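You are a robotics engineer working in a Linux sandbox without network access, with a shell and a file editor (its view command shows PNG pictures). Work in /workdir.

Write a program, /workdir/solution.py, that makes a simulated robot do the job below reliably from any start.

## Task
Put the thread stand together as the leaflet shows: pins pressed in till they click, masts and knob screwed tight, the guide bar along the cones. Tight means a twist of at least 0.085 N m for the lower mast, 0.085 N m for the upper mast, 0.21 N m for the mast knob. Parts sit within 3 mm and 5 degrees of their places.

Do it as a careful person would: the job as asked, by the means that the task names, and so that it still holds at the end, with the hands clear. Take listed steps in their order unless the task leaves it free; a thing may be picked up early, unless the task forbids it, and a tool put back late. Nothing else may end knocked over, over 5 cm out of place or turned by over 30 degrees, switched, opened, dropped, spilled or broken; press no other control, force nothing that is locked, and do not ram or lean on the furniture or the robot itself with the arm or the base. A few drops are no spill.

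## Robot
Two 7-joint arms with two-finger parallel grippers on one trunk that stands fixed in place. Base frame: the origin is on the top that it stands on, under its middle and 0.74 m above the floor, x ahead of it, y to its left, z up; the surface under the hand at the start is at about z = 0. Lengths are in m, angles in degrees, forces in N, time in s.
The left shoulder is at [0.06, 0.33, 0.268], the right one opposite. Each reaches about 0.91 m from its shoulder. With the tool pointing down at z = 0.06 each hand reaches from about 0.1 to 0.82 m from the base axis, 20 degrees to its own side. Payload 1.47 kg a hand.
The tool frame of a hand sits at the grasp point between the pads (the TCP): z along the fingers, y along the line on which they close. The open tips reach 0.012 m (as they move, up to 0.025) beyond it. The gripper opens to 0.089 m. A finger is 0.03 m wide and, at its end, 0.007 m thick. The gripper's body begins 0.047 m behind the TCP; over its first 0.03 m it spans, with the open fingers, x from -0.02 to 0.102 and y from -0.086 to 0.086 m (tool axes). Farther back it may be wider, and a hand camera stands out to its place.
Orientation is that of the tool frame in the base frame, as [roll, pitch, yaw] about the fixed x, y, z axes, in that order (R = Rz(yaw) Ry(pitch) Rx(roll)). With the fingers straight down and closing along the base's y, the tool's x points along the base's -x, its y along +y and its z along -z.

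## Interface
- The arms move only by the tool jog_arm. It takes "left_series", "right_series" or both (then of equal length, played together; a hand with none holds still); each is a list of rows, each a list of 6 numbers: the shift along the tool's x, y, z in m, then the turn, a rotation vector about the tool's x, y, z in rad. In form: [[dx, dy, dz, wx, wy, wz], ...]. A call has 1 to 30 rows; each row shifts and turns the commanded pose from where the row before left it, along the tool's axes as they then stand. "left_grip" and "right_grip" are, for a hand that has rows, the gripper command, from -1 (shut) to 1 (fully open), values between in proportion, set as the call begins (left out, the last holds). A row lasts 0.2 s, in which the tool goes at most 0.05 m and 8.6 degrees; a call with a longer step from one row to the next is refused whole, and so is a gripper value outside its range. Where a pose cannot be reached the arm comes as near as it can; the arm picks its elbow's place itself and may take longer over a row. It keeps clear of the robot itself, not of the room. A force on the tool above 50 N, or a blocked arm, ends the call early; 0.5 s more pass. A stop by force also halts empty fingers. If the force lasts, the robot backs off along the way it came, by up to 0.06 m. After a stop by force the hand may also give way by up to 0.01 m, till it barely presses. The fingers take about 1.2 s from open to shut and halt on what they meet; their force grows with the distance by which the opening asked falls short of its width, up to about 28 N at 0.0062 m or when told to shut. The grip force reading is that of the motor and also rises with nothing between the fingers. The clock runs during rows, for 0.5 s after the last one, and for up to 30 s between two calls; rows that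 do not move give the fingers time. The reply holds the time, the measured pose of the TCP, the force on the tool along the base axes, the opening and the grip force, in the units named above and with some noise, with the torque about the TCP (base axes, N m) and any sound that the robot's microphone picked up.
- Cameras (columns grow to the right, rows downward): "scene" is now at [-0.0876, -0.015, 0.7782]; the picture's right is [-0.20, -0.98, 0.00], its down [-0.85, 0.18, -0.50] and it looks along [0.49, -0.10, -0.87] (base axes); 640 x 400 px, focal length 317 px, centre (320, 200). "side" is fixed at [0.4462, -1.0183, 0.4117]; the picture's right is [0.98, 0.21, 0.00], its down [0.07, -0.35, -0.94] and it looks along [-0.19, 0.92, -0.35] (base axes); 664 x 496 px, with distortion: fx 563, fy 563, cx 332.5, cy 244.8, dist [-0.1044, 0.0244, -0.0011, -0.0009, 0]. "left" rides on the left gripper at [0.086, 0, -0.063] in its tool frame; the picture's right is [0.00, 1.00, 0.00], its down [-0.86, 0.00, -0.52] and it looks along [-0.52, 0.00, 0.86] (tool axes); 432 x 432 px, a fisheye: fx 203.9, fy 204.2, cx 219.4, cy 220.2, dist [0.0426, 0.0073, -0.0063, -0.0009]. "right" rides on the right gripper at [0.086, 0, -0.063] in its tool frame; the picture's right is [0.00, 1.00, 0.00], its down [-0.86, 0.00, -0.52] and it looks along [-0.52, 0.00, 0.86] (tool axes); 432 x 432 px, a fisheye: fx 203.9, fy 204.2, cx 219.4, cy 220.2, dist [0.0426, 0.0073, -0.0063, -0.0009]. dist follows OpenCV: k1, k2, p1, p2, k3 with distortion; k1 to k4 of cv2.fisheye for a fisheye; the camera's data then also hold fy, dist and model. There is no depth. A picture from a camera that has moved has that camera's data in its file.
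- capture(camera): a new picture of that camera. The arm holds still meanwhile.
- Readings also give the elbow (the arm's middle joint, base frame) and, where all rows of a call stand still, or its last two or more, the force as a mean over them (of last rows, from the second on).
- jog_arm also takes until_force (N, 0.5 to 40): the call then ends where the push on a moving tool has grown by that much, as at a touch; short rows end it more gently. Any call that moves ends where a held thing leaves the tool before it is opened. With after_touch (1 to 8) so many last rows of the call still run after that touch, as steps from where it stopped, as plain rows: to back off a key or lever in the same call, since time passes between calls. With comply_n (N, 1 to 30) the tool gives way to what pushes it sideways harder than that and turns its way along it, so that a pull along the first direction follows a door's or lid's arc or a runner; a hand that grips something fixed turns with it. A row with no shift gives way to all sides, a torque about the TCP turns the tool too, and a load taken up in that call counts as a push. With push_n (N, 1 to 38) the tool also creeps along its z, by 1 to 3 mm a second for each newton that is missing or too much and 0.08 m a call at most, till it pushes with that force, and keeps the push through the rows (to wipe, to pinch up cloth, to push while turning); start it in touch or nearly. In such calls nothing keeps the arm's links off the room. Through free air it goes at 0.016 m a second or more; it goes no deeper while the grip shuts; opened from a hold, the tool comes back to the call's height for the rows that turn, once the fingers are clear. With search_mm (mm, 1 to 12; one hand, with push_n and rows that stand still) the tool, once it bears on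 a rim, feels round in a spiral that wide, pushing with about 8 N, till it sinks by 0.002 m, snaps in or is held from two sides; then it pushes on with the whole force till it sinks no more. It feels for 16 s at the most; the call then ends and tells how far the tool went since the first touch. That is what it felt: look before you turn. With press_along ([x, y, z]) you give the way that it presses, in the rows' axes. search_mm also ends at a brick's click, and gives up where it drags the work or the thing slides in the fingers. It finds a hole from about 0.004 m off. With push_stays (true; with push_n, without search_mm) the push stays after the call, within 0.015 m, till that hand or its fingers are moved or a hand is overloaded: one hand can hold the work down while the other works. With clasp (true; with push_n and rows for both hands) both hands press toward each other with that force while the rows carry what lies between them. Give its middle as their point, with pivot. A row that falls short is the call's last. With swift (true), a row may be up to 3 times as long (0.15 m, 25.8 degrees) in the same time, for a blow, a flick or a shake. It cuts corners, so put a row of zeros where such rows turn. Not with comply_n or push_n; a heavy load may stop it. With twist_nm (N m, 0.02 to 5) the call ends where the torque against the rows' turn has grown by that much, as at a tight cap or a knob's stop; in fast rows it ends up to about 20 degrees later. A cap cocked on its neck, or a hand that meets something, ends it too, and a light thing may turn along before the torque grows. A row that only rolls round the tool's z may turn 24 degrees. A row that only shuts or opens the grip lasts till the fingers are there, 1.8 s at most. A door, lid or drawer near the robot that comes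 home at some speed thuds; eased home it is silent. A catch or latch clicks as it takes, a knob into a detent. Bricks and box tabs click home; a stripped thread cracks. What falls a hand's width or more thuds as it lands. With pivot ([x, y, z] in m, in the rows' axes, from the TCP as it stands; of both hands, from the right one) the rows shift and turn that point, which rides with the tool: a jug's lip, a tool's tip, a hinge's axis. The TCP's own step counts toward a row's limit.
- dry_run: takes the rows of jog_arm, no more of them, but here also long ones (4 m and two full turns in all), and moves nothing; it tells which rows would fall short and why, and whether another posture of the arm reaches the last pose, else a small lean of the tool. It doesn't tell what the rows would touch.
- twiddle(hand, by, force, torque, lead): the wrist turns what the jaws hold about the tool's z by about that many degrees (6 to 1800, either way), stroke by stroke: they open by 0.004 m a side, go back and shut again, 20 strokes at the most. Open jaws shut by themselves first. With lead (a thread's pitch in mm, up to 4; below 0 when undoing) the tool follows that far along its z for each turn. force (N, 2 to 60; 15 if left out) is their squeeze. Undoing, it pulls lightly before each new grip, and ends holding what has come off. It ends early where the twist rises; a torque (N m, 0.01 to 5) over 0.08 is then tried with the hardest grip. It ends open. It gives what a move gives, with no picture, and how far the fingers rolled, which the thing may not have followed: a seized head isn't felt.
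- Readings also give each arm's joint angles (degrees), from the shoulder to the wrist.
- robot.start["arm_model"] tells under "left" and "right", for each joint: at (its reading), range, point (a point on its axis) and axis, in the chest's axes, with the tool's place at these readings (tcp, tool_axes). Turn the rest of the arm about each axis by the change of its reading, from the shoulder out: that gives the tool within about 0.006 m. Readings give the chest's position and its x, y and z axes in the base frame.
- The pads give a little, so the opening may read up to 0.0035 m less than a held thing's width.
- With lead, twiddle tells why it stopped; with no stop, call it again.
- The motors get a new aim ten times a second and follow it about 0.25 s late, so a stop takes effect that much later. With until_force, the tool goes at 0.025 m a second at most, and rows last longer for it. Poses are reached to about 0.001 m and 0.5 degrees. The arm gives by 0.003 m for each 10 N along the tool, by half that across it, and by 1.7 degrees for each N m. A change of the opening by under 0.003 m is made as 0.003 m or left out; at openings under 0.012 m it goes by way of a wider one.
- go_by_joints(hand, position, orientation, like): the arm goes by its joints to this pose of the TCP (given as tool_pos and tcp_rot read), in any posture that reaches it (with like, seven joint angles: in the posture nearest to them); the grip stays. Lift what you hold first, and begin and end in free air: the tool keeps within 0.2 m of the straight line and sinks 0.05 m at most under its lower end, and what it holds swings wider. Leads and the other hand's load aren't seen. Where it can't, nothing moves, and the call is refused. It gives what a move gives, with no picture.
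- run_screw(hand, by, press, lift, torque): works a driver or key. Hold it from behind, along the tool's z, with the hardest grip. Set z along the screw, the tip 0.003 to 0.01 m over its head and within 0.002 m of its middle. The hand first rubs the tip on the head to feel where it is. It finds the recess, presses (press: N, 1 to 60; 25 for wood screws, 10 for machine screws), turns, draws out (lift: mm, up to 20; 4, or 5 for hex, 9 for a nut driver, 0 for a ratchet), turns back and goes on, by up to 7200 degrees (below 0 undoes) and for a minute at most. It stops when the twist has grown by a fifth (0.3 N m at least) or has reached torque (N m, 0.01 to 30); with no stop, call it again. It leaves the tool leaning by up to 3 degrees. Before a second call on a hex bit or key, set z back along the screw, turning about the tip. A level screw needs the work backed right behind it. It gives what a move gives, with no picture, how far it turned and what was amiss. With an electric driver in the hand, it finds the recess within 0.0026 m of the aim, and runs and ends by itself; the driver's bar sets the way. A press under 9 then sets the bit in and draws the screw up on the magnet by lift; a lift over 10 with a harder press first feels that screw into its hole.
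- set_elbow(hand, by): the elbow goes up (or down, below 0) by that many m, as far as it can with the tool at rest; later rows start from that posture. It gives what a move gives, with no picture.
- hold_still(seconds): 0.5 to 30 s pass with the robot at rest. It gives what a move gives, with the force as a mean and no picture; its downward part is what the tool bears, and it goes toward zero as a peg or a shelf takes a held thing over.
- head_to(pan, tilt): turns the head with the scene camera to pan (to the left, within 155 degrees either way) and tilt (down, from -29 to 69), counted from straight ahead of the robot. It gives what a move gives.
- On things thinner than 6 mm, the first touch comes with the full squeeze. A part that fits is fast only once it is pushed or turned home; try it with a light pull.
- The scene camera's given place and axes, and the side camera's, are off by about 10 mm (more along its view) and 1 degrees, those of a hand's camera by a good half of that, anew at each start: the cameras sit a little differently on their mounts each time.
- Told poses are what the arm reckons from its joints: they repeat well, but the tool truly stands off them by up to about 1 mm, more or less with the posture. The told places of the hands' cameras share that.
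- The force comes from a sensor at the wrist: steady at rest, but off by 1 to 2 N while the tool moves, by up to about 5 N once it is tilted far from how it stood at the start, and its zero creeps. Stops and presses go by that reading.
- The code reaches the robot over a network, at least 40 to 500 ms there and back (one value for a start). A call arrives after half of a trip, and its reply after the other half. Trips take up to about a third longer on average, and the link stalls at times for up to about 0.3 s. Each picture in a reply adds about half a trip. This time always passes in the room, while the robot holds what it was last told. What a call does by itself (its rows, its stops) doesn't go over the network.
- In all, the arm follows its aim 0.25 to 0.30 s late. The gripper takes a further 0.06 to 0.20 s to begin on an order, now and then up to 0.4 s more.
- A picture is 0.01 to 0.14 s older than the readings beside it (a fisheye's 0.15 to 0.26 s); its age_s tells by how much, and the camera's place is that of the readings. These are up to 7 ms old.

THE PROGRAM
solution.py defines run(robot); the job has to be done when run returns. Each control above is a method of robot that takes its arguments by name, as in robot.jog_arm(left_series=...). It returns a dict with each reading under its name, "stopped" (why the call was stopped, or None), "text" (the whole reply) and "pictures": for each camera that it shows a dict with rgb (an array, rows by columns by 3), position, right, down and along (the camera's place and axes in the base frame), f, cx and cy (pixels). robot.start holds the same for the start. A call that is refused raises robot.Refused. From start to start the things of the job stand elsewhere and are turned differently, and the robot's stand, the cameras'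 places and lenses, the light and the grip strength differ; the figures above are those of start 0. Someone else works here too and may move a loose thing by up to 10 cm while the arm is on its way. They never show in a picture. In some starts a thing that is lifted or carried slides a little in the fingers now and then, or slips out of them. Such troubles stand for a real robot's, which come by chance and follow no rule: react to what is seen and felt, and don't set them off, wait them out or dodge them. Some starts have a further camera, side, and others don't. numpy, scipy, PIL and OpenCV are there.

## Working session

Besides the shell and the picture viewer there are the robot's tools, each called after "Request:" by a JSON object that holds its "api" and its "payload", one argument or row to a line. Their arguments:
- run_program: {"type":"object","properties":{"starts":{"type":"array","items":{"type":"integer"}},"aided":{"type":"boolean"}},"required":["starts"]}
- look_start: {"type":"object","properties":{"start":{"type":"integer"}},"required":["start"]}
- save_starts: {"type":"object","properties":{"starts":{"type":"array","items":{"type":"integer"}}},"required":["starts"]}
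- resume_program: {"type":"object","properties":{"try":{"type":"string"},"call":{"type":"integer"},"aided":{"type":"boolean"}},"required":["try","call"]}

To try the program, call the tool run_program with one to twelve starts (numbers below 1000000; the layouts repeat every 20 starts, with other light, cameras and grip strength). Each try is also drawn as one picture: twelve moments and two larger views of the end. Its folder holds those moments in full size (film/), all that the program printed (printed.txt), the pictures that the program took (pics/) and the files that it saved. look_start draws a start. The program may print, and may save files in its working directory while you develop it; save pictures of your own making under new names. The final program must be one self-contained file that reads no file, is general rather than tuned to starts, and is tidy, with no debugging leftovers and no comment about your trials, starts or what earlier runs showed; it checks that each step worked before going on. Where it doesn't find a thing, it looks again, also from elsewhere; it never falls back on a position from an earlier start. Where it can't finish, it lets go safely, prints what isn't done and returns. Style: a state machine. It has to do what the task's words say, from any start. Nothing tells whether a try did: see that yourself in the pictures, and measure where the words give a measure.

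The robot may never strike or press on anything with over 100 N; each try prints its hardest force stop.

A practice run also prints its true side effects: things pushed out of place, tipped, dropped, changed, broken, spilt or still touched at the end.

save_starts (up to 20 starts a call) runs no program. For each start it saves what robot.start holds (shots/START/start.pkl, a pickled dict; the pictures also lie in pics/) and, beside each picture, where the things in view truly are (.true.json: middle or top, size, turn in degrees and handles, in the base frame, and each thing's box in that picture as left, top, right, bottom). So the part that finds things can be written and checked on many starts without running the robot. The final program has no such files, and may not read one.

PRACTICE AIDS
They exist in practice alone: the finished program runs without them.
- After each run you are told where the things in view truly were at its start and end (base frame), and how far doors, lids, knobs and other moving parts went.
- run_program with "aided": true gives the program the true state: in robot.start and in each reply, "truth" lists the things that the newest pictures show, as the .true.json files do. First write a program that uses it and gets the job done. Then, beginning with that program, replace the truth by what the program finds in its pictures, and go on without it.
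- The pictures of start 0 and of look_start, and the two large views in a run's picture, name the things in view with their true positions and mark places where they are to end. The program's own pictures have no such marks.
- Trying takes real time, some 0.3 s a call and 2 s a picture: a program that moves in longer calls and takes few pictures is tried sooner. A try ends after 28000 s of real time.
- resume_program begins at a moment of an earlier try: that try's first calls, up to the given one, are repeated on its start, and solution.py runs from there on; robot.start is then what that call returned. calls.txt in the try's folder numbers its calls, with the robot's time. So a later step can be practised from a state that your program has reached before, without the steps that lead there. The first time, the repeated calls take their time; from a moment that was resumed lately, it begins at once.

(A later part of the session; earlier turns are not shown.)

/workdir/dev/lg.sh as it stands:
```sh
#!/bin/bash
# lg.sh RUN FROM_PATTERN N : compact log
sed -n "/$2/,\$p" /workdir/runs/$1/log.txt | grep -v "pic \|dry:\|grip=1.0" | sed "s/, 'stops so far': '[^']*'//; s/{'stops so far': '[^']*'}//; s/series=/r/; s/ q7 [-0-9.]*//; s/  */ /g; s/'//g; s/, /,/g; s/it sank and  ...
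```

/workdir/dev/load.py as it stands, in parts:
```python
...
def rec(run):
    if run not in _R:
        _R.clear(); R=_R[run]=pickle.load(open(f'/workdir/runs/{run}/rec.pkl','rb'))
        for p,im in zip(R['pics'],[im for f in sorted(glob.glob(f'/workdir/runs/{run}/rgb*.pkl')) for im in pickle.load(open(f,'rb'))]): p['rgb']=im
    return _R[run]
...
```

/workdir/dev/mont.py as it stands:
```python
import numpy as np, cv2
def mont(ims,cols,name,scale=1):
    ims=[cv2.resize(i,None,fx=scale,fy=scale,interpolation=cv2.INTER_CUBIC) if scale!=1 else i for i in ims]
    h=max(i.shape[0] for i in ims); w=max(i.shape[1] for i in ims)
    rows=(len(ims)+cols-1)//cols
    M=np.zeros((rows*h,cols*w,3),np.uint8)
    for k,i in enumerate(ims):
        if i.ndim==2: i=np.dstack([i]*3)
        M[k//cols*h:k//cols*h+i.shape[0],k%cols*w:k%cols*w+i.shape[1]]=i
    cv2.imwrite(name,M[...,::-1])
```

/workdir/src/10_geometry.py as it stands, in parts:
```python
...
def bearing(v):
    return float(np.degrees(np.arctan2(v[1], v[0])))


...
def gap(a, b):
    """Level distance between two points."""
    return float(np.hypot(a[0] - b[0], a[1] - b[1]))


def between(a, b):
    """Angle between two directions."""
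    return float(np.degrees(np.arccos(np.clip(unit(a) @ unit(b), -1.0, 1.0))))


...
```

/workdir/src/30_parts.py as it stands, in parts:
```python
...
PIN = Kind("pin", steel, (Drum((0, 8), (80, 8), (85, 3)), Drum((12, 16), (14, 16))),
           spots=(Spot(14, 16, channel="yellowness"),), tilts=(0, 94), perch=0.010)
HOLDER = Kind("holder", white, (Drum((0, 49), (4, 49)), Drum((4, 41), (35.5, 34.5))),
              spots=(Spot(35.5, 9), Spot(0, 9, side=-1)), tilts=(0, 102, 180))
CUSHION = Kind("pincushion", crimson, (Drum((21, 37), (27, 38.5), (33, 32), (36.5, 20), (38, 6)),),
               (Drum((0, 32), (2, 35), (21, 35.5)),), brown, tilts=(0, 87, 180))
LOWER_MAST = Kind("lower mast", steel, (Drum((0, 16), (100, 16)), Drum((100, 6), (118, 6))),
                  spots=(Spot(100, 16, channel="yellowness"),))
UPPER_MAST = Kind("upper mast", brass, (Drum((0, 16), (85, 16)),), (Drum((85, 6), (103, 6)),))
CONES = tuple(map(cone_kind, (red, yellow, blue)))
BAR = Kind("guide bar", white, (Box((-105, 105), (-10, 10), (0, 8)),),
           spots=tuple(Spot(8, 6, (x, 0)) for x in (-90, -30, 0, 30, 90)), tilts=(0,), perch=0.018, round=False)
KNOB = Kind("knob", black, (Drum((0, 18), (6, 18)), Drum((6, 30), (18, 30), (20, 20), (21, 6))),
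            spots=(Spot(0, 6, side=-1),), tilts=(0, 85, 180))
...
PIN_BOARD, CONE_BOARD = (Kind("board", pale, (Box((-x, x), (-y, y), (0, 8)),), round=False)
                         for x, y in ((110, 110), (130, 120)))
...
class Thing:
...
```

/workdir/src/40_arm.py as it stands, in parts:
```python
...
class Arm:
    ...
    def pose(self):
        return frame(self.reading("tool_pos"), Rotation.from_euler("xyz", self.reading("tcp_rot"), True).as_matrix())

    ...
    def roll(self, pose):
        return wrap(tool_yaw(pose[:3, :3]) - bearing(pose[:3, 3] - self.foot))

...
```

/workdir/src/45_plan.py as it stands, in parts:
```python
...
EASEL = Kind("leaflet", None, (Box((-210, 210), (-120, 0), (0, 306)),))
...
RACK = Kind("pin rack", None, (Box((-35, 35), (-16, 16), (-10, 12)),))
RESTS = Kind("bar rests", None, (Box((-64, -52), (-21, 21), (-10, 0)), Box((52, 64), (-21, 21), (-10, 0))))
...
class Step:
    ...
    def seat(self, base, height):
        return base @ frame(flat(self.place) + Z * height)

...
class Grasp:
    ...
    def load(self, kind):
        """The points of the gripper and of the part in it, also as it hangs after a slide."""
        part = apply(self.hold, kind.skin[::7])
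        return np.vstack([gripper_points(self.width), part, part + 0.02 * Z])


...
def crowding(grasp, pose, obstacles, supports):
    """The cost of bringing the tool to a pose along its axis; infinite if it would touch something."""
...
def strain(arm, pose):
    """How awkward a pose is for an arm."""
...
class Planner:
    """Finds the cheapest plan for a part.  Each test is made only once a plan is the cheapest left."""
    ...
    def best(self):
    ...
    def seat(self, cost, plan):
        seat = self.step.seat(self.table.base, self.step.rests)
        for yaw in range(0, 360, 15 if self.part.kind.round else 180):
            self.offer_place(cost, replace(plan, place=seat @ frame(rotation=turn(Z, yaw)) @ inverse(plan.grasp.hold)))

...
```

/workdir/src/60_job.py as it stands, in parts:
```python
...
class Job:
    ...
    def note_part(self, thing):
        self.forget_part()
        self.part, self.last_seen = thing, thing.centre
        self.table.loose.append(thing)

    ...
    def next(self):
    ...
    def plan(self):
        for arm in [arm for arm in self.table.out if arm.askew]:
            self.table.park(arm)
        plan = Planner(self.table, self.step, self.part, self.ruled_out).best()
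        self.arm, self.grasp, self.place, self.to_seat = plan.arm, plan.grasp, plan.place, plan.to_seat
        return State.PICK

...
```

```bash
cd /workdir && echo "== 15"; dev/lg.sh 023_start15 "PLAN guide bar" 60 200; echo; echo "== 0"; grep -n "SETBACK\|ASIDE\|plan \|found" runs/023_start0/log.txt | tail -42 | cut -c1-170
```

```text
== 15
1336.7 PLAN guide bar call 404
1336.7 plan right lean 0 slant 0 roll -42->67 w 20.0 cost 1.08 cpu 0.2
1336.7 PICK guide bar call 405
1346.3 jog r r30 grip=-0.15 -> [288.9,-511.2,145.8] F [-0.7,0.1,-0.2] w 0.0381 
1348.0 fit: guide bar 1.03 at [285.0,-481.3,22.0] tilt 0 ERR [1.0,0.7,0.0] truetilt 0 moved [0.4,2.8,0.0]
1348.0 fit: guide bar 1.03 at [285.0,-481.4,22.0] tilt 0 ERR [1.0,0.6,0.0] truetilt 0 moved [0.1,2.3,0.0]
1353.1 jog r force=6.0 r8 -> [290.2,-508.0,36.0] F [-0.8,-0.1,0.0] w 0.0381 
1354.9 jog r r1 grip=-1.0 -> [290.2,-508.3,36.2] F [-0.9,-0.3,0.0] w 0.0199 
1357.2 jog r force=10.0 r7 -> [290.5,-508.6,51.0] F [-0.9,0.1,-0.7] w 0.0199 foot 33.2
1357.2 CARRY guide bar call 412
1366.1 fit: guide bar 0.89 at [334.3,-178.4,266.5] tilt 0 ERR [0.3,0.6,1.5] truetilt 0 moved [-0.4,-0.3,-0.6]
1366.1 FIT guide bar call 415
1370.5 jog r force=3.0 r13 -> [331.1,-150.8,231.8] F [-0.8,0.1,-0.3] w 0.0196 foot 215.4
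1372.8 jog r force=6.0 r7 -> [331.7,-151.1,223.3] F [-1.7,-0.1,0.5] w 0.0196 {stopped: row 7 (right): touch} foot 206.9
1372.8 CHECK guide bar call 417
1374.4 jog r r1 grip=-0.15 -> [331.6,-151.1,223.2] F [-0.9,0.0,-0.2] w 0.0381 foot 206.8
1376.2 fit: guide bar 0.86 at [336.2,-178.2,210.7] tilt 0 ERR [1.2,0.8,1.7] truetilt 0 moved [0.1,0.5,1.7]
1376.2 NEXT guide bar call 420
1376.2 FIND knob call 420
1393.1 found knob 0.77 at [333.5,-465.0,18.5] tilt 0 ERR [1.5,0.0,-0.5] truetilt 0
1393.1 PLAN knob call 429
1393.1 plan right lean 0 slant 0 roll 72->71 w 29.9 cost 0.04 cpu 0.5
1393.1 PICK knob call 430
1405.7 jog r r28 grip=0.08 -> [333.2,-464.6,81.7] F [-1.0,-0.2,-0.2] w 0.0476 
1405.7 fit: knob 0.72 at [332.8,-464.7,18.5] tilt 0 ERR [0.8,0.3,-0.5] truetilt 0 moved [-0.7,0.3,-0.0]
1405.7 fit: knob 0.72 at [332.9,-464.7,18.5] tilt 0 ERR [0.9,0.3,-0.5] truetilt 0 moved [-0.3,0.1,0.0]
1410.2 jog r force=6.0 r8 -> [333.0,-464.4,35.8] F [-1.0,-0.1,0.1] w 0.0476 
1411.9 jog r r1 grip=-1.0 -> [333.1,-464.3,35.9] F [-0.9,-0.2,0.5] w 0.0291 
1414.3 jog r force=10.0 r7 -> [333.0,-464.2,51.3] F [-0.9,-0.1,-0.2] w 0.0291 foot 23.5
1414.3 CARRY knob call 436
1419.0 fit: knob 0.90 at [337.4,-178.6,273.0] tilt 0 ERR [0.4,-0.6,0.0] truetilt 0 moved [-0.0,-0.5,0.1]
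1419.0 FIT knob call 438
1422.9 jog r force=3.0 r14 -> [336.9,-178.1,251.2] F [-0.8,0.1,0.5] w 0.0291 {stopped: row 11 (right): touch} foot 223.5
1424.6 jog r force=8.0 r5 -> [336.4,-178.0,250.5] F [-1.4,-0.8,0.4] w 0.0291 {stopped: row 4 (right): touch} foot 222.8
1433.2 jog r mm=5 n=9 along=3 r5 -> [335.0,-179.8,247.1] F [-1.2,3.8,-0.4] w 0.0291 {stopped: row 5 (right): sank,the right to: [-0.0014,-0.002,-0.0032]} foot 219.4
1434.8 jog r force=6.0 r3 -> [335.2,-179.5,247.1] F [-1.1,2.0,0.1] w 0.0291 {stopped: row 3 (right): touch} foot 219.4
1434.8 FASTEN knob call 442
1501.9 twi r by=1800 force=25 torque=0.27 lead=1 -> [334.6,-179.9,242.0] F [-0.8,0.0,-0.4] w 0.044 {fingers roll: 1170.0,strokes: 7} 
1566.4 twi r by=1800 force=25 torque=0.27 lead=1 -> [334.6,-179.4,238.0] F [-0.9,-0.1,-0.2] w 0.044 {fingers roll: 900.0,strokes: 6} 
1592.6 twi r by=1800 force=25 torque=0.27 lead=1 -> [335.0,-179.4,238.6] F [-0.8,0.0,-0.2] w 0.044 {stopped: the twist at the wrist rose to the torque asked for,fingers roll: 115.0,strokes: 3} 
1592.6 CHECK knob call 445
1594.4 jog r r1 grip=0.08 -> [335.0,-179.4,238.6] F [-0.8,0.0,-0.3] w 0.0479 
1596.2 fit: knob 0.74 at [335.1,-179.0,224.0] tilt 0 ERR [1.1,0.0,-0.0] truetilt 0 moved [-1.0,-0.3,0.5]
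1596.2 NEXT knob call 448
1596.2 REVIEW call 448
1611.3 fit: pincushion 0.85 at [345.7,-259.7,37.6] tilt 1 ERR [2.7,0.3,-1.4] truetilt 0 moved [0.3,0.7,-1.4]
1611.3 fit: red cone 0.94 at [244.0,-111.2,75.2] tilt 0 ERR [1.0,-0.2,-0.8] truetilt 0 moved [1.5,-2.3,-0.3]
1611.3 fit: yellow cone 0.49 at [258.7,-192.3,76.5] tilt 1 ERR [1.7,-0.3,0.5] truetilt 0 moved [1.4,0.3,1.0]
1611.3 fit: blue cone 0.75 at [271.9,-276.2,76.1] tilt 0 ERR [2.9,-0.2,0.1] truetilt 0 moved [-0.2,0.1,0.6]
1611.3 NEXT call 457

== 0
387:1092.2   found yellow cone 0.65 at [120.8, -3.8, 24.5] tilt 95 ERR [0.8, -0.8, 2.5] truetilt 95
389:1103.3   ASIDE plan left lean 90 slant 5 roll 19->11 w 49.3 cost 0.31 cpu 2.6
407:1152.3   found yellow cone 0.72 at [260.3, 160.7, 32.8] tilt 95 ERR [1.3, -0.3, 2.8] truetilt 95
409:1152.3   ASIDE plan left lean 90 slant 5 roll 11->20 w 49.3 cost 0.31 cpu 1.7
426:1199.2   found yellow cone 0.64 at [121.3, -3.6, 24.3] tilt 95 ERR [0.3, -0.6, 2.3] truetilt 95
432:1210.1   ASIDE plan left lean 90 slant 5 roll 19->11 w 49.3 cost 0.31 cpu 2.3
450:1260.9   found yellow cone 0.74 at [259.6, 161.2, 32.4] tilt 95 ERR [0.6, -0.8, 2.4] truetilt 95
452:1260.9   ASIDE plan left lean 90 slant 5 roll 11->20 w 49.2 cost 0.31 cpu 1.5
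469:1307.2   found yellow cone 0.66 at [120.3, -3.8, 24.2] tilt 95 ERR [0.3, -0.8, 2.2] truetilt 95
471:1318.0   ASIDE plan left lean 90 slant 5 roll 20->11 w 49.3 cost 0.31 cpu 2.2
489:1366.8   found yellow cone 0.73 at [259.0, 161.0, 32.5] tilt 95 ERR [1.0, -0.0, 2.5] truetilt 95
491:1366.8   ASIDE plan left lean 90 slant 5 roll 11->20 w 49.2 cost 0.31 cpu 1.4
508:1413.2   found yellow cone 0.67 at [120.7, -3.1, 24.5] tilt 95 ERR [0.7, -0.1, 2.5] truetilt 95
514:1424.2   ASIDE plan left lean 90 slant 5 roll 20->11 w 49.3 cost 0.31 cpu 2.3
532:1474.5   found yellow cone 0.73 at [259.6, 160.9, 32.8] tilt 95 ERR [0.6, -0.1, 2.8] truetilt 95
534:1474.5   ASIDE plan left lean 90 slant 5 roll 11->20 w 49.3 cost 0.31 cpu 1.5
551:1524.7   found yellow cone 0.64 at [120.8, -3.9, 24.5] tilt 95 ERR [0.8, 0.1, 2.5] truetilt 95
557:1535.2   ASIDE plan left lean 90 slant 5 roll 20->11 w 49.3 cost 0.31 cpu 2.6
575:1586.1   found yellow cone 0.73 at [260.3, 160.0, 32.5] tilt 95 ERR [1.3, -1.0, 2.5] truetilt 95
577:1586.1   ASIDE plan left lean 90 slant 5 roll 11->20 w 49.3 cost 0.31 cpu 1.5
594:1633.2   found yellow cone 0.64 at [120.9, -4.0, 24.1] tilt 95 ERR [0.9, -1.0, 2.1] truetilt 95
596:1644.3   ASIDE plan left lean 90 slant 5 roll 20->11 w 49.2 cost 0.31 cpu 2.5
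614:1693.5   found yellow cone 0.71 at [259.4, 160.4, 32.8] tilt 94 ERR [0.4, -0.6, 2.8] truetilt 95
616:1693.5   ASIDE plan left lean 90 slant 4 roll 11->20 w 49.2 cost 0.31 cpu 1.5
633:1739.6   found yellow cone 0.65 at [121.7, -3.5, 24.5] tilt 95 ERR [0.7, -0.5, 2.5] truetilt 95
635:1750.3   ASIDE plan left lean 90 slant 5 roll 20->11 w 49.3 cost 0.31 cpu 2.4
653:1799.3   found yellow cone 0.72 at [259.5, 160.9, 32.8] tilt 94 ERR [0.5, -0.1, 2.8] truetilt 95
655:1799.3   ASIDE plan left lean 90 slant 4 roll 11->20 w 49.2 cost 0.31 cpu 1.4
672:1845.6   found yellow cone 0.67 at [121.4, -3.0, 24.2] tilt 95 ERR [0.4, -1.0, 2.2] truetilt 95
674:1856.4   ASIDE plan left lean 90 slant 5 roll 20->11 w 49.3 cost 0.31 cpu 2.2
692:1906.4   found yellow cone 0.73 at [259.5, 161.1, 32.5] tilt 95 ERR [0.5, 0.1, 2.5] truetilt 95
694:1906.4   ASIDE plan left lean 90 slant 5 roll 11->20 w 49.3 cost 0.31 cpu 1.5
711:1952.5   found yellow cone 0.69 at [120.2, -3.3, 24.3] tilt 95 ERR [0.2, -0.3, 2.3] truetilt 95
717:1962.9   ASIDE plan left lean 90 slant 5 roll 20->11 w 49.3 cost 0.31 cpu 2.4
735:2013.2   found yellow cone 0.72 at [259.0, 161.4, 32.7] tilt 95 ERR [1.0, -0.6, 2.7] truetilt 95
737:2013.2   ASIDE plan left lean 90 slant 5 roll 11->20 w 49.3 cost 0.31 cpu 1.5
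754:2060.6   found yellow cone 0.65 at [120.8, -3.6, 24.5] tilt 95 ERR [0.8, -0.6, 2.5] truetilt 95
760:2071.4   ASIDE plan left lean 90 slant 5 roll 20->11 w 49.2 cost 0.31 cpu 2.4
778:2122.7   found yellow cone 0.73 at [260.2, 160.5, 32.6] tilt 95 ERR [1.2, -0.5, 2.6] truetilt 95
780:2122.7   ASIDE plan left lean 90 slant 5 roll 11->20 w 49.3 cost 0.31 cpu 1.4
797:2172.2   found yellow cone 0.65 at [120.9, -4.0, 24.2] tilt 95 ERR [0.9, -1.0, 2.2] truetilt 95
803:2182.9   ASIDE plan left lean 90 slant 5 roll 20->11 w 49.3 cost 0.31 cpu 2.2
```

```bash
cd /workdir && grep -n "SETBACK\|ASIDE\|plan \|found" runs/023_start0/log.txt | head -30 | cut -c1-150; sed -n 270,335p runs/023_start0/log.txt | grep -v " pic " | cut -c1-220; ls runs/023_start0 runs/023_start0/film
```

```text
39: 116.1   plan left lean 0 slant 0 roll -35->-34 w 8.0 cost 0.00 cpu 0.3
60: 151.3   plan left lean 0 slant 0 roll 65->62 w 8.0 cost 0.00 cpu 0.3
81: 206.7   plan right lean 0 slant 0 roll 59->65 w 8.0 cost 0.00 cpu 0.5
104: 322.5   plan right lean 0 slant 13 roll 57->50 w 37.8 cost 0.30 cpu 0.6
125: 363.8   plan left lean 0 slant 0 roll -38->-43 w 38.5 cost 0.40 cpu 0.7
146: 397.3   plan left lean 20 slant 20 roll 27->66 w 39.6 cost 0.72 cpu 1.3
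167: 432.8   plan left lean 0 slant 0 roll 54->59 w 38.5 cost 0.07 cpu 1.6
198: 499.2   plan right lean 0 slant 0 roll 61->68 w 15.9 cost 0.00 cpu 0.6
224: 678.0   plan right lean 0 slant 0 roll 59->65 w 49.1 cost 0.17 cpu 0.6
229: 684.6   SETBACK the part is not where it was
236: 704.4   found red cone 0.87 at [306.6, -430.7, 57.5] tilt 0 ERR [-0.4, 0.3, -0.5] truetilt 0
238: 704.4   plan right lean 0 slant 0 roll -25->-25 w 49.1 cost 0.17 cpu 0.5
262: 763.7   found yellow cone 0.76 at [427.0, -514.8, 24.3] tilt 95 ERR [-1.0, -0.8, 2.3] truetilt 95
266: 763.7   ASIDE plan right lean 90 slant 5 roll 11->40 w 49.3 cost 0.31 cpu 2.9
283: 814.9   found yellow cone 0.68 at [121.5, -4.5, 24.0] tilt 96 ERR [0.5, 0.5, 2.0] truetilt 95
288: 827.2   plan right lean 76 slant 25 roll 41->-47 w 49.3 cost 2.41 cpu 1.3
298: 855.6   SETBACK the right arm fell short
309: 880.7   found yellow cone 0.63 at [121.5, -3.9, 24.1] tilt 96 ERR [0.5, 0.1, 2.1] truetilt 95
311: 890.7   ASIDE plan left lean 90 slant 6 roll 21->11 w 49.2 cost 0.32 cpu 2.1
329: 939.3   found yellow cone 0.73 at [258.6, 160.8, 32.6] tilt 95 ERR [0.6, -0.2, 2.6] truetilt 95
331: 939.3   ASIDE plan left lean 90 slant 5 roll 11->20 w 49.3 cost 0.31 cpu 1.6
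348: 985.6   found yellow cone 0.68 at [121.1, -3.9, 24.2] tilt 95 ERR [1.1, -0.9, 2.2] truetilt 95
350: 996.5   ASIDE plan left lean 90 slant 5 roll 20->11 w 49.2 cost 0.31 cpu 2.4
368:1045.2   found yellow cone 0.74 at [259.8, 160.5, 32.4] tilt 95 ERR [0.8, -0.5, 2.4] truetilt 95
370:1045.2   ASIDE plan left lean 90 slant 5 roll 11->20 w 49.2 cost 0.31 cpu 1.6
387:1092.2   found yellow cone 0.65 at [120.8, -3.8, 24.5] tilt 95 ERR [0.8, -0.8, 2.5] truetilt 95
389:1103.3   ASIDE plan left lean 90 slant 5 roll 19->11 w 49.3 cost 0.31 cpu 2.6
407:1152.3   found yellow cone 0.72 at [260.3, 160.7, 32.8] tilt 95 ERR [1.3, -0.3, 2.8] truetilt 95
409:1152.3   ASIDE plan left lean 90 slant 5 roll 11->20 w 49.3 cost 0.31 cpu 1.7
426:1199.2   found yellow cone 0.64 at [121.3, -3.6, 24.3] tilt 95 ERR [0.3, -0.6, 2.3] truetilt 95
 780.6    fit: yellow cone 0.92 at [428.0, -514.9, 24.3] tilt 95 ERR [-0.0, -0.9, 2.3] truetilt 95 moved [0.9, -0.1, 0.0]
 780.6    fit: yellow cone 0.92 at [427.8, -514.9, 23.9] tilt 96 ERR [-0.2, -0.9, 1.9] truetilt 95 moved [0.5, -0.1, 0.0]
 786.2     jog r force=6.0 series=13 -> [435.9, -517.7, 27.3] F [0.6, -0.2, 1.0] w 0.067 q7 -12.5  
 788.5     jog r series=1 grip=-1.0 -> [436.0, -517.8, 27.7] F [0.6, -0.2, 1.1] w 0.0457 q7 -12.5  
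 790.9     jog r force=10.0 series=7 -> [435.9, -516.9, 43.0] F [0.7, -0.3, -0.3] w 0.0457 q7 -11.9  foot 44.6
 790.9 SET_DOWN yellow cone call 254
 797.7    fit: yellow cone 0.15 at [117.9, -5.3, 66.2] tilt 95 ERR [-0.1, 0.7, 2.2] truetilt 95 moved [-0.2, 0.7, -0.1]
 802.1     jog r force=3.0 series=14 -> [116.5, 3.3, 28.1] F [0.6, 0.2, 0.9] w 0.0457 q7 -30.1 {'stopped': 'row 13 (right): touch'} foot 29.0
 803.7     jog r series=1 grip=0.51 -> [116.4, 3.2, 28.1] F [0.5, 0.0, 1.0] w 0.0677 q7 -30.1  foot 29.0
 805.5 FIND yellow cone call 259
 814.9   found yellow cone 0.68 at [121.5, -4.5, 24.0] tilt 96 ERR [0.5, 0.5, 2.0] truetilt 95
 814.9 PLAN yellow cone call 265
 827.2    GBJ [-7.2, -44.5, -31.9, 130.3, -21.9, 89.5, 24.3] -> [-54.9, -34.9, 0.0, 131.4, 0.0, 83.5, 0.1]
 827.2     go_ r position=3 like=7 orientation=3 -> [232.6, -576.0, 329.9] F [0.5, -0.2, 0.9] w 0.0889 q7 0.1  
 827.2    dry: right : row 11 (row 11: the arm would meet the robot's body; short by 0.026 m and 0.0 degrees; no clear posture reaches the last 
 827.2   plan right lean 76 slant 25 roll 41->-47 w 49.3 cost 2.41 cpu 1.3
 827.2 PICK yellow cone call 270
 836.8     jog r series=30 grip=0.51 -> [118.1, 34.2, 90.3] F [0.8, 0.1, 1.3] w 0.0677 q7 -58.4  
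 838.1    fit: yellow cone 0.88 at [120.6, -3.3, 24.0] tilt 96 ERR [-0.4, 1.7, 2.0] truetilt 95 moved [-0.8, 1.2, -0.0]
 838.1    fit: yellow cone 0.89 at [120.7, -3.3, 24.1] tilt 96 ERR [-0.3, 1.7, 2.1] truetilt 95 moved [-0.3, 0.5, -0.0]
 843.5     jog r force=6.0 series=12 -> [116.6, 10.0, 35.4] F [0.5, 0.0, 1.3] w 0.0677 q7 -61.8  
 845.9     jog r series=1 grip=-1.0 -> [116.7, 10.1, 35.5] F [0.6, -0.1, 1.4] w 0.0482 q7 -61.8  
 848.3     jog r force=10.0 series=7 -> [117.1, 10.5, 50.9] F [0.5, 0.1, 0.2] w 0.0482 q7 -60.6  foot 45.0
 848.3 CARRY yellow cone call 277
 855.6   SETBACK the right arm fell short
 855.6 RECOVER yellow cone call 279
 858.0     jog r force=10.0 series=7 -> [175.1, -51.5, 209.5] F [0.8, 0.2, -0.6] w 0.0482 q7 13.3  foot 163.9
 858.0 SET_DOWN yellow cone call 280
 862.9    fit: yellow cone 0.72 at [120.7, -4.7, 62.5] tilt 96 ERR [0.7, 0.3, 0.5] truetilt 95 moved [0.1, -1.1, -1.1]
 867.4     jog r force=3.0 series=12 -> [117.0, 9.9, 35.3] F [0.3, 0.0, 1.6] w 0.0482 q7 -18.7 {'stopped': 'row 12 (right): touch'} foot 28.0
 869.2     jog r series=1 grip=0.51 -> [117.1, 10.0, 35.2] F [0.5, 0.2, 1.1] w 0.0677 q7 -18.5  foot 27.9
 871.0 FIND yellow cone call 285
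 880.7   found yellow cone 0.63 at [121.5, -3.9, 24.1] tilt 96 ERR [0.5, 0.1, 2.1] truetilt 95
 880.7 PLAN yellow cone call 291
 890.7   ASIDE plan left lean 90 slant 6 roll 21->11 w 49.2 cost 0.32 cpu 2.1
 890.7 PICK yellow cone call 294
 899.7     jog l series=26 grip=0.51 -> [112.5, 10.9, 96.3] F [-0.5, 0.0, 0.9] w 0.067 q7 -23.7  
 899.7    fit: yellow cone 0.83 at [120.8, -4.6, 24.1] tilt 96 ERR [-0.2, -0.6, 2.1] truetilt 95 moved [-0.7, -0.7, -0.0]
 899.7    fit: yellow cone 0.82 at [121.0, -5.0, 24.5] tilt 95 ERR [-0.0, -1.0, 2.5] truetilt 95 moved [-0.2, -0.3, -0.0]
 905.4     jog l force=6.0 series=13 -> [117.3, 2.0, 28.6] F [-0.3, 0.1, 0.8] w 0.067 q7 -30.0  
 907.7     jog l series=1 grip=-1.0 -> [117.4, 2.2, 28.7] F [-0.4, 0.1, 0.7] w 0.0461 q7 -30.3  
 910.2     jog l force=10.0 series=7 -> [117.8, 2.8, 43.5] F [-0.8, 0.0, 0.1] w 0.0461 q7 -28.7  foot 43.6
 910.2 SET_DOWN yellow cone call 300
 914.8    fit: yellow cone 0.66 at [259.1, 160.5, 74.0] tilt 96 ERR [1.1, -1.5, 3.0] truetilt 95 moved [0.8, -0.5, -1.3]
 919.3     jog l force=3.0 series=14 -> [251.6, 165.0, 36.7] F [-0.6, 0.2, 1.2] w 0.0461 q7 -9.3 {'stopped': 'row 13 (left): touch'} foot 38.5
 920.9     jog l series=1 grip=0.51 -> [251.7, 164.9, 36.7] F [-0.3, 0.0, 0.7] w 0.0673 q7 -9.3  foot 38.5
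 922.7 FIND yellow cone call 305
 939.3   found yellow cone 0.73 at [258.6, 160.8, 32.6] tilt 95 ERR [0.6, -0.2, 2.6] truetilt 95
 939.3 PLAN yellow cone call 314
 939.3   ASIDE plan left lean 90 slant 5 roll 11->20 w 49.3 cost 0.31 cpu 1.6
 939.3 PICK yellow cone call 315
 952.9     jog l series=20 grip=0.51 -> [246.5, 167.8, 105.7] F [-0.4, 0.0, 1.0] w 0.067 q7 -9.2  
 952.9    fit: yellow cone 0.83 at [258.6, 160.5, 32.6] tilt 95 ERR [0.6, -0.5, 2.6] truetilt 95 moved [0.0, -0.3, -0.0]
runs/023_start0:
calls.txt
film
film.png
log.txt
pics
printed.txt
rec.pkl
rgb00.pkl
rgb01.pkl
rgb02.pkl
rgb03.pkl
rgb04.pkl
solution.py

runs/023_start0/film:
00_0s.png
01_54s.png
02_92s.png
03_157s.png
04_312s.png
05_489s.png
06_742s.png
07_1017s.png
08_1256s.png
09_1553s.png
10_1818s.png
11_2217s.png
```

View /workdir/runs/023_start0/film/08_1256s.png

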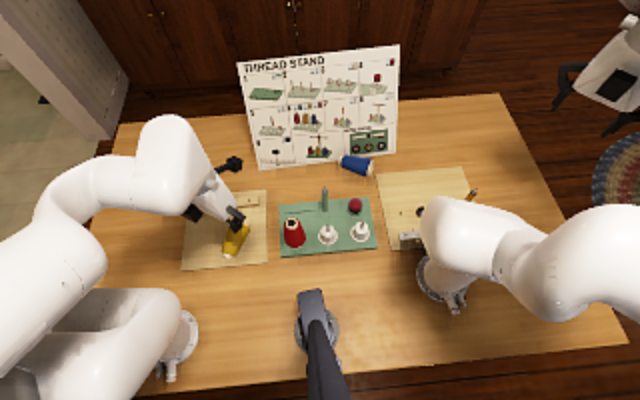

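```bash
cd /workdir && cat src/10_geometry.py src/15_solids.py; sed -n 1,176p src/30_parts.py; cat dev/load.py
```

```text
# ---------------------------------------------------------------- geometry

X, Y, Z = np.eye(3)
DOWN = np.diag([1.0, -1.0, -1.0])  # fingers down, hand camera on the +x side


def unit(v):
    return v / (np.linalg.norm(v, axis=-1, keepdims=True) + 1e-12)


def wrap(angle):
    return (angle + 180.0) % 360.0 - 180.0


def bearing(v):
    return float(np.degrees(np.arctan2(v[1], v[0])))


def heading(angle):
    return np.array([np.cos(np.radians(angle)), np.sin(np.radians(angle)), 0.0])


def flat(v):
    return np.array([v[0], v[1], 0.0])


def gap(a, b):
    """Level distance between two points."""
    return float(np.hypot(a[0] - b[0], a[1] - b[1]))


def between(a, b):
    """Angle between two directions."""
    return float(np.degrees(np.arccos(np.clip(unit(a) @ unit(b), -1.0, 1.0))))


def turn(axis, angle):
    return Rotation.from_rotvec(unit(np.asarray(axis, float)) * np.radians(angle)).as_matrix()


def swing(a, b):
    """The smallest rotation that takes direction a to direction b."""
    axis = np.cross(a, b)
    if np.linalg.norm(axis) < 1e-9:
        axis = np.cross(a, X if abs(a[0]) < 0.9 else Y)
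    return turn(axis, between(a, b))


def frame(position=(0.0, 0.0, 0.0), rotation=np.eye(3)):
    pose = np.eye(4)
    pose[:3, :3], pose[:3, 3] = rotation, position
    return pose


def twisted(vector):
    """The pose given by a shift and a rotation vector."""
    return frame(vector[:3], Rotation.from_rotvec(vector[3:]).as_matrix())


def shifted(pose, shift):
    return frame(pose[:3, 3] + shift, pose[:3, :3])


def apply(pose, points):
    return np.asarray(points, float) @ pose[:3, :3].T + pose[:3, 3]


def inverse(pose):
    return frame(-pose[:3, :3].T @ pose[:3, 3], pose[:3, :3].T)


def tool_rotation(yaw, along=-Z):
    """The tool pointing `along`, its camera on the side given by yaw."""
    return swing(-Z, along) @ turn(Z, yaw) @ DOWN


def tool_yaw(rotation):
    return bearing((swing(rotation[:, 2], -Z) @ rotation)[:, 0])


def step_between(a, b):
    """The jog row that leads from tool pose a to tool pose b."""
    step = inverse(a) @ b
    return np.r_[step[:3, 3], Rotation.from_matrix(step[:3, :3]).as_rotvec()]
def beyond(excess):
    """Signed distance from how far points lie outside each pair of faces."""
    return np.linalg.norm(np.maximum(excess, 0.0), axis=-1) + np.minimum(excess.max(axis=-1), 0.0)


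class Drum:
    """A convex solid turned round an upright axis, given by (height, width) pairs in mm."""

    RING = np.array([heading(angle) for angle in range(0, 360, 10)])

    def __init__(self, *profile, at=(0.0, 0.0)):
        self.z, self.r = np.array(profile).T / [[1000.0], [2000.0]]
        self.at = flat(at)
        self.corners = self.rings(self.z)

    def rings(self, heights):
        return np.vstack([self.at + self.RING * np.interp(z, self.z, self.r) + Z * z for z in heights])

    def skin(self, step):
        """Points all over the side."""
        return self.rings(np.union1d(self.z, np.arange(self.z[0], self.z[-1], step)))

    def distance(self, p):
        radial = np.hypot(p[..., 0] - self.at[0], p[..., 1] - self.at[1]) - np.interp(p[..., 2], self.z, self.r)
        axial = np.maximum(self.z[0] - p[..., 2], p[..., 2] - self.z[-1])
        return beyond(np.stack([radial, axial], axis=-1))


class Box:
    """A block between two bounds on each axis, given in mm."""

    def __init__(self, x, y, z):
        self.bounds = np.sort([x, y, z]) / 1000.0
        self.corners = np.array(list(itertools.product(*self.bounds)))

    def distance(self, p):
        return beyond(np.abs(p - self.bounds.mean(axis=1)) - np.ptp(self.bounds, axis=1) / 2)

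    def skin(self, step):
        """Points all over the faces."""
        axes = [np.linspace(a, b, int(np.ceil((b - a) / step)) + 1) for a, b in self.bounds]
        points = np.array(list(itertools.product(*axes)))
        return points[self.distance(points) > -1e-6]
# ---------------------------------------------------------------- the parts and their looks

def ramp(value, none, full):
    return np.clip((value - none) / (full - none), 0.0, 1.0)


def white(view):
    return (ramp(view.yellowness, 0.28, 0.14) * ramp(view.warmth, -0.09, -0.04) * ramp(view.warmth, 0.35, 0.25)
            * ramp(view.light, 4.1, 4.6))


def steel(view):
    """Steel that stands mirrors the table, only duller or greyer."""
    duller = view.usual(view.light, 61, 40.0) - view.light
    greyer = view.usual(view.yellowness, 61, 200.0) - view.yellowness
    plain = ramp(view.yellowness, 0.85, 0.65) * ramp(view.yellowness, -0.2, -0.1) * ramp(view.warmth, 0.55, 0.4)
    over_base = ramp(view.usual(view.warmth, 81, 100.0), -0.02, -0.07) * ramp(view.warmth, -0.06, 0.0)
    return np.max([ramp(duller, 0.02, 0.2), ramp(greyer, 0.04, 0.16), over_base], axis=0) * plain * ramp(duller, 1.7, 1.2)


def grey(view):
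    """Steel that lies mirrors the ceiling."""
    return (ramp(view.yellowness - 0.8 * view.warmth, 0.2, 0.1) * ramp(view.yellowness, -0.2, -0.1)
            * ramp(view.warmth, 0.35, 0.2))


def dark(view):
    return ramp(view.usual(view.light, 121, 40.0) - view.light, 0.25, 0.7)


def black(view):
    return dark(view) * ramp(view.yellowness, 0.5, 0.3) * ramp(np.abs(view.warmth - 0.12), 0.35, 0.2)


def brown(view):
    return dark(view) * ramp(view.warmth, 0.3, 0.48) * ramp(view.warmth - view.yellowness, 0.7, 0.35)


def crimson(view):
    return ramp(view.warmth - view.yellowness, 0.1, 0.55) * ramp(view.warmth, 1.9, 1.5)


def green(view):
    return ramp(view.warmth, 0.06, -0.04) * ramp(view.yellowness, 0.0, 0.06)


def pale(view):
    return ramp(view.usual(view.warmth, 201, 300.0) - view.warmth, -0.06, 0.06) * ramp(view.warmth, -0.08, -0.04)


def red(view):
    return ramp(view.warmth, 0.6, 1.2) * ramp(view.yellowness, -0.1, -0.02)


def yellow(view):
    return ramp(view.yellowness - 3 * view.warmth, 0.05, 0.35) * ramp(view.yellowness, 0.5, 0.8)


def blue(view):
    return ramp(view.yellowness, -0.05, -0.3) * ramp(view.warmth, 0.05, -0.1)


def brass(view):
    return ramp(view.yellowness - view.warmth, 0.3, 0.52) * ramp(view.warmth, 0.15, 0.28)


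@dataclass
class Spot:
    """A disc on a thing, in mm, within which a channel of the picture is lower than round it."""
    z: float
    width: float
    at: tuple = (0, 0)
    side: int = 1
    channel: str = "light"


@dataclass(eq=False)
class Kind:
    """A sort of thing.  Its frame has z along its axis and the origin under its foot."""
    name: str
    colour: callable
    body: tuple  # solids that have this colour
    trim: tuple = ()  # its other solids
    trim_colour: callable = None
    spots: tuple = ()
    tilts: tuple = (0, 90)  # of its axis, in the ways it can rest
    perch: float = 0.0  # its height in its rack, if it has one
    round: bool = True

    def __post_init__(self):
        self.solids = self.body + self.trim
        self.corners = np.vstack([solid.corners for solid in self.solids])
        self.middle = (self.corners.min(axis=0) + self.corners.max(axis=0)) / 2
        self.lies_at = min(self.tilts, key=lambda tilt: abs(tilt - 90))
        self.thin = self.colour in (steel, brass)
        self.girth = float(np.ptp(self.body[0].corners[:, 1]))
        self.size = float(np.linalg.norm(self.corners - self.middle, axis=1).max())

    @cached_property
    def skin(self):
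        return np.vstack([solid.skin(0.003) for solid in self.solids])


def cone_kind(colour):
    return Kind(f"{colour.__name__} cone", colour, (Drum((10, 51), (13, 55.5), (86, 40.5), (91, 27)),),
                (Drum((0, 47), (10, 45)), Drum((91, 27.5), (99, 26))),
                spots=(Spot(99, 19), Spot(0, 40, side=-1)), tilts=(0, 60, 95))


PIN_COLLAR = 0.015  # the height of finger tips that rest on it
PITCH = 0.001  # of the threads
PIN = Kind("pin", steel, (Drum((0, 8), (80, 8), (85, 3)), Drum((12, 16), (14, 16))),
           spots=(Spot(14, 16, channel="yellowness"),), tilts=(0, 94), perch=0.010)
HOLDER = Kind("holder", white, (Drum((0, 49), (4, 49)), Drum((4, 41), (35.5, 34.5))),
              spots=(Spot(35.5, 9), Spot(0, 9, side=-1)), tilts=(0, 102, 180))
CUSHION = Kind("pincushion", crimson, (Drum((21, 37), (27, 38.5), (33, 32), (36.5, 20), (38, 6)),),
               (Drum((0, 32), (2, 35), (21, 35.5)),), brown, tilts=(0, 87, 180))
LOWER_MAST = Kind("lower mast", steel, (Drum((0, 16), (100, 16)), Drum((100, 6), (118, 6))),
                  spots=(Spot(100, 16, channel="yellowness"),))
UPPER_MAST = Kind("upper mast", brass, (Drum((0, 16), (85, 16)),), (Drum((85, 6), (103, 6)),))
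CONES = tuple(map(cone_kind, (red, yellow, blue)))
BAR = Kind("guide bar", white, (Box((-105, 105), (-10, 10), (0, 8)),),
           spots=tuple(Spot(8, 6, (x, 0)) for x in (-90, -30, 0, 30, 90)), tilts=(0,), perch=0.018, round=False)
KNOB = Kind("knob", black, (Drum((0, 18), (6, 18)), Drum((6, 30), (18, 30), (20, 20), (21, 6))),
            spots=(Spot(0, 6, side=-1),), tilts=(0, 85, 180))
SLAB = Kind("base", green, (BASE,), spots=tuple(Spot(20, 8.5, 1000 * hole) for hole in HOLES), round=False)
PIN_BOARD, CONE_BOARD = (Kind("board", pale, (Box((-x, x), (-y, y), (0, 8)),), round=False)
                         for x, y in ((110, 110), (130, 120)))
LEAFLET = Kind("leaflet", white, (Box((-210, 210), (-0.5, 0.5), (0, 300)),), tilts=(30,), round=False)


@dataclass(eq=False)
class Thing:
    kind: Kind
    pose: np.ndarray
    score: float = 0.0
    views: tuple = ()  # those it was found in

    @property
    def centre(self):
        return apply(self.pose, self.kind.middle)

    @property
    def tilt(self):
        return between(self.pose[:3, 2], Z)

    @property
    def lying(self):
        return 30 < self.tilt < 150

    @property
    def colour(self):
        return grey if self.kind.colour is steel and self.lying else self.kind.colour

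    @property
    def bottom(self):
        return float(apply(self.pose, self.kind.corners)[:, 2].min())

    def distance(self, points):
        local = apply(inverse(self.pose), points)
        return np.min([solid.distance(local) for solid in self.kind.solids], axis=0)


def ground(points, supports):
    """The height of the table, a board or the base under each point, or close beside it."""
    height = np.zeros(len(points))
    for support in supports:
        corner = support.kind.corners.max(axis=0)
        over = np.all(np.abs(apply(inverse(support.pose), points)[:, :2]) < corner[:2] + 0.002, axis=1)
        height = np.maximum(height, over * corner[2])
    return height


def sunk(points, supports):
    """How far the deepest of the points lies under the table, a board or the base."""
    return float((ground(points, supports) - points[:, 2]).max())
import glob,pickle,sys,json,time
sys.path.insert(0,'/workdir/dev')
from mont import mont
for _f in sorted(glob.glob('/workdir/src/*.py')): exec(compile(open(_f).read(),_f,'exec'))
np.set_printoptions(precision=2,suppress=True,linewidth=200)
def truths(n):
    T={}
    for f in glob.glob(f'/workdir/shots/{n%20}/pics/*.true.json'):
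        d=json.load(open(f)); d=d if isinstance(d,list) else d.get('things',d.get('truth',[]))
        for t in d: T[(t['name'],tuple(t['centre']))]=t
    return list(T.values())
def dots(im,px,col,scale):
    for q in px:
        if np.all(np.abs(q)<5000): cv2.circle(im,tuple(((q+.5)*scale-.5).round().astype(int).tolist()),1,col,-1)
def big(v,scale): return cv2.resize(np.clip(v.rgb,0,255).astype(np.uint8),None,fx=scale,fy=scale,interpolation=cv2.INTER_CUBIC)
def draw(im,v,th,scale,col=(255,0,0)):
    p,t,c=outline(th,v); dots(im,v.project(apply(th.pose,p)),col,scale)
    for h in facing_spots(th,v): dots(im,v.project(apply(th.pose,h[1])),(0,255,255),scale)
def crop(v,th,n=240,col=(255,0,0),grow=1.35):
    c=th.centre; look=unit(c-v.eye); side=unit(np.cross(look,Z)); up=np.cross(side,look); half=th.kind.size*grow
    g=np.linspace(-half,half,n); G=c+g[None,:,None]*side-g[:,None,None]*up; px=v.project(G)
    im=np.clip(sample(v.rgb,px)*(0.6+0.4*sample(v.clear,px))[...,None],0,255).astype(np.uint8)
    def put(P,col):
        d=apply(th.pose,P)-v.eye; d=d/(d@look)[:,None]*np.linalg.norm(c-v.eye)
        dots(im,np.c_[d@side+half,half-d@up]/(2*half)*(n-1),col,1)
    put(outline(th,v)[0],col)
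    for h in facing_spots(th,v): put(h[1],(0,255,255))
    return im
NAMES={'cone pin':[PIN],'cone holder':[HOLDER],'stand pincushion':[CUSHION],'lower mast':[LOWER_MAST],'upper mast':[UPPER_MAST],'quilting thread cone':list(CONES),'guide bar':[BAR],'mast knob':[KNOB]}
def survey_views(st,C):
    P=pickle.load(open(f'/workdir/runs/012_start{st}/pics.pkl','rb')); V=[]
    for p in P[:16]:
        v=View(p,*C[st,p['cam']][1:]); v.clear[340:]=0; v.clear[250:,:150]=0; v.clear[250:,285:]=0; V.append(v)
    return V,P
_R={}
def rec(run):
    if run not in _R:
        _R.clear(); R=_R[run]=pickle.load(open(f'/workdir/runs/{run}/rec.pkl','rb'))
        for p,im in zip(R['pics'],[im for f in sorted(glob.glob(f'/workdir/runs/{run}/rgb*.pkl')) for im in pickle.load(open(f,'rb'))]): p['rgb']=im
    return _R[run]
def view(R,i):
    p=R['pics'][i]; b,m,t=R['cal'][p['cam']]; v=View(p,m,t)
    for box in fingers(p['opening']) + [HOUSING[0], Box((-22, 22), (-70, 70), (-80, -50))]:
        v.blank(apply(p['tool'], box.skin(0.02)))
    return v
def true_thing(p,kind,near=None):
    nm=[k for k,v in NAMES.items() if kind in v][0]; c=[t for t in p['truth'] if t['name']==nm]
    if not c: return None
    t=min(c,key=lambda t:np.linalg.norm(np.array(t['centre'])-near)) if near is not None else c[0]
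    return Thing(kind,frame(np.array(t['centre'])-kind.middle))
```

```bash
cd /workdir && sed -n 276,281p runs/023_start0/calls.txt | cut -c1-700; cat > dev/off.py <<'EOF'
exec(open('/workdir/dev/load.py').read())
class Fake:
    class Refused(Exception): pass
    def __init__(s,R): s.start=dict(R['start'])
    def dry_run(s,**k): return dict(text='every row is in reach')
def restore(run,call=None,clock=None):
    R=pickle.load(open(f'/workdir/runs/{run}/rec.pkl','rb'))
    if clock is not None: call=max(k for k,c in R['ck'].items() if c['readings']['clock']<=clock)
    c=R['ck'][call]; job=Job(Fake(R)); T=job.table; T.arms[0].readings.update(c['readings'])
    K = {k.name: k for k in (PIN, HOLDER, CUSHION, LOWER_MAST, UPPER_MAST, *CONES, BAR, KNOB, RACK, RESTS)}
    T.base = c['base']; T.leaflet = Thing(EASEL, c['leaflet']); T.boards = [Thing(k, b[1]) for k, b in zip((PIN_BOARD, CONE_BOARD), c['boards'])]
    T.racks, T.loose = ([Thing(K[n], p, sc) for n, p, sc in c[key]] for key in ('racks', 'loose')); T.out = [a for a in T.arms if a.name in c['out']]
    for st, d in zip(job.steps, c['done']):
        if d: st.part = Thing(st.kind, st.seat(T.base, st.home)); T.fitted.append(st.part)
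    job.step=next(s for s in job.steps if not s.part); T.make_room=lambda arm:None
    p=next((p for p in R['pics'] if p['clock']>c['readings']['clock'] and p['state']=='pick'),None)
    if p is not None:
        part=Thing(job.step.kind,p['part']); T.loose=[t for t in T.loose if not (t.kind is part.kind and gap(t.centre,part.centre)<.03)]; job.note_part(part)
    return job,R
EOF
cat > /tmp/p1.py <<'EOF'
exec(open('/workdir/dev/off.py').read())
job,R=restore('023_start0',259)
for t,l,r in R['joints']:
    if 835<t<865: print(t,r)
print(R['start']['arm_model']['right']['range'],[a.foot for a in job.table.arms])
EOF
python3 /tmp/p1.py
```

```text
276 845.9 s jog_arm
277 848.3 s jog_arm
278 853.8 s jog_arm
279 855.6 s jog_arm
280 858.0 s jog_arm
281 862.9 s jog_arm
836.8 [-37.8, -26.5, 115.5, 123.9, 20.8, 71.8, -58.4]
838.1 [-37.7, -26.5, 115.4, 124.0, 20.8, 71.8, -58.3]
840.1 [-38.7, -28.1, 117.0, 125.9, 22.6, 69.1, -59.6]
843.5 [-39.8, -30.5, 120.1, 130.2, 26.3, 63.5, -61.8]
845.9 [-39.8, -30.5, 120.1, 130.2, 26.2, 63.5, -61.8]
848.3 [-37.8, -28.3, 117.6, 130.0, 24.1, 65.2, -60.6]
853.8 [25.9, -73.0, 73.2, 157.0, 23.0, 55.8, 10.3]
855.6 [29.3, -75.9, 73.3, 161.0, 26.1, 53.4, 15.3]
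858.0 [28.9, -77.3, 70.6, 160.0, 25.0, 55.4, 13.3]
862.9 [18.9, 23.2, 64.5, 129.7, -21.5, 68.3, -22.6]
[[-175.0, 175.0], [-116.0, 118.0], [-175.0, 175.0], [-3.0, 181.0], [-175.0, 175.0], [-95.0, 178.0], [-175.0, 175.0]] [array([ 0.06, -0.33,  0.  ]), array([0.06, 0.33, 0.  ])]
```

```bash
cd /workdir && cat > dev/plans.py <<'EOF'
exec(open('/workdir/dev/off.py').read())
def show(job,n=6,limit=400):
    T=job.table; print('part',job.part.kind.name,job.part.centre,'top bearing',round(bearing(job.part.pose[:3,2])),'tilt',round(job.part.tilt),'base',T.base[:2,3],round(bearing(T.base[:3,0])))
    pl=Planner(T,job.step,job.part,[],*ARGS); seen={}
    real=pl.reach
    def reach(cost,plan):
        tilt=between((plan.place@plan.grasp.hold)[:3,2],Z); key='seat' if plan.to_seat else 'up' if tilt<20 else 'lying'
        if len(seen.setdefault(key,[]))<n:
            ok=real(cost,plan); a=plan.arm
            seen[key].append(1); print('%-5s %5.1f ok %d %-5s lean %3.0f slant %2.0f->%2.0f roll %4.0f->%4.0f strain %.1f->%.1f crowd %.1f->%.1f at %s'%(key,cost,ok,a.name,plan.grasp.lean,between(plan.grasp.pose[:3,2],-Z),between(plan.place[:3,2],-Z),a.roll(plan.grasp.pose),a.roll(plan.place),strain(a,plan.grasp.pose),strain(a,plan.place),crowding(plan.grasp,plan.grasp.pose,pl.obstacles,T.supports),crowding(plan.grasp,plan.place,pl.obstacles,T.supports),plan.place[:2,3]))
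        return False
    pl.reach=reach
    try: pl.best()
    except Setback: pass
ARGS=()
if __name__=='__main__':
    job,R=restore(sys.argv[1],clock=float(sys.argv[2])); show(job,int(sys.argv[3]) if len(sys.argv)>3 else 4)
EOF
python3 dev/plans.py 023_start0 760 3; python3 dev/plans.py 023_start0 810 3;  python3 dev/plans.py 023_start0 930 3
```

```text
part yellow cone [ 0.43 -0.51  0.02] top bearing -16 tilt 95 base [ 0.25 -0.08] 84
seat    5.6 ok 1 right lean  62 slant 33->62 roll   10->  39 strain 1.2->1.2 crowd 0.0->0.1 at [ 0.22 -0.08]
seat    5.8 ok 1 right lean  62 slant 33->62 roll   10-> -38 strain 1.2->1.4 crowd 0.0->0.0 at [ 0.21 -0.08]
seat    6.2 ok 1 right lean  62 slant 33->62 roll   11->  39 strain 1.0->1.2 crowd 0.0->1.1 at [ 0.22 -0.08]
lying   9.3 ok 1 right lean  90 slant  5-> 5 roll   11->  40 strain 0.0->0.0 crowd 0.0->0.0 at [0.12 0.  ]
lying   9.4 ok 1 right lean  90 slant  5-> 5 roll   11->  38 strain 0.0->0.0 crowd 0.0->0.0 at [0.11 0.02]
lying   9.5 ok 1 right lean  90 slant  5-> 5 roll   11-> -19 strain 0.0->0.0 crowd 0.0->0.0 at [0.12 0.  ]
up     11.3 ok 1 right lean  62 slant 33->62 roll   11-> -73 strain 1.0->0.0 crowd 0.0->0.0 at [ 0.3 -0.4]
up     11.6 ok 1 right lean  62 slant 33->62 roll   10-> -74 strain 1.2->0.0 crowd 0.0->0.0 at [ 0.3 -0.4]
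up     11.7 ok 1 right lean  62 slant 33->62 roll   10->  53 strain 1.2->0.2 crowd 0.0->0.0 at [0.26 0.15]
part yellow cone [ 0.12 -0.    0.02] top bearing 121 tilt 96 base [ 0.25 -0.08] 84
seat    4.9 ok 1 right lean  90 slant  6->90 roll   39-> -46 strain 0.0->0.2 crowd 0.0->0.1 at [ 0.21 -0.08]
seat    5.0 ok 0 right lean  90 slant  6->90 roll   40-> -46 strain 0.0->0.2 crowd 0.0->0.3 at [ 0.21 -0.08]
seat    8.9 ok 1 right lean  76 slant 20->76 roll   39->  46 strain 1.0->0.3 crowd 2.1->2.1 at [ 0.22 -0.08]
lying  10.3 ok 1 left  lean  90 slant  6-> 5 roll   21->  11 strain 0.0->0.0 crowd 0.0->0.0 at [0.25 0.17]
lying  10.4 ok 1 right lean  90 slant  6-> 5 roll   40->  -8 strain 0.0->0.8 crowd 0.0->0.0 at [0.26 0.17]
lying  10.4 ok 1 left  lean  90 slant  6-> 5 roll   21-> -20 strain 0.0->0.0 crowd 0.0->0.0 at [0.26 0.17]
up     16.1 ok 1 right lean  62 slant 34->62 roll   38->  53 strain 4.0->0.2 crowd 2.1->0.0 at [0.26 0.15]
up     16.1 ok 0 left  lean  50 slant 46->50 roll   22->  39 strain 2.5->0.0 crowd 2.2->0.0 at [0.27 0.16]
up     16.9 ok 1 right lean  62 slant 34->62 roll   38-> -74 strain 4.0->0.0 crowd 2.1->0.0 at [ 0.3 -0.4]
part yellow cone [0.26 0.16 0.03] top bearing 150 tilt 95 base [ 0.25 -0.08] 84
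seat    8.1 ok 1 right lean  90 slant  5->90 roll   82-> -49 strain 1.6->0.0 crowd 0.0->0.3 at [ 0.21 -0.08]
seat    8.6 ok 1 right lean  90 slant 16->90 roll   82-> -50 strain 0.6->0.0 crowd 0.0->0.1 at [ 0.21 -0.08]
seat    8.6 ok 1 right lean  90 slant  5->90 roll   80-> -49 strain 2.3->0.0 crowd 0.0->0.0 at [ 0.21 -0.08]
lying   8.9 ok 1 left  lean  90 slant  5-> 5 roll   11->  20 strain 0.0->0.0 crowd 0.0->0.0 at [0.12 0.  ]
lying   9.1 ok 1 left  lean  90 slant  5-> 5 roll   12->  21 strain 0.2->0.0 crowd 0.0->0.0 at [0.11 0.02]
lying   9.2 ok 1 left  lean  90 slant  5-> 5 roll   11-> -41 strain 0.0->0.0 crowd 0.0->0.0 at [0.12 0.  ]
up     16.1 ok 1 left  lean  62 slant 36->62 roll   10->  97 strain 3.8->0.2 crowd 0.2->0.0 at [0.27 0.17]
up     16.7 ok 1 left  lean  62 slant 36->62 roll   10-> -20 strain 3.8->0.2 crowd 0.2->0.0 at [0.12 0.16]
up     16.9 ok 1 left  lean  62 slant 44->62 roll    9->  95 strain 0.9->0.2 crowd 2.1->0.0 at [0.27 0.18]
```

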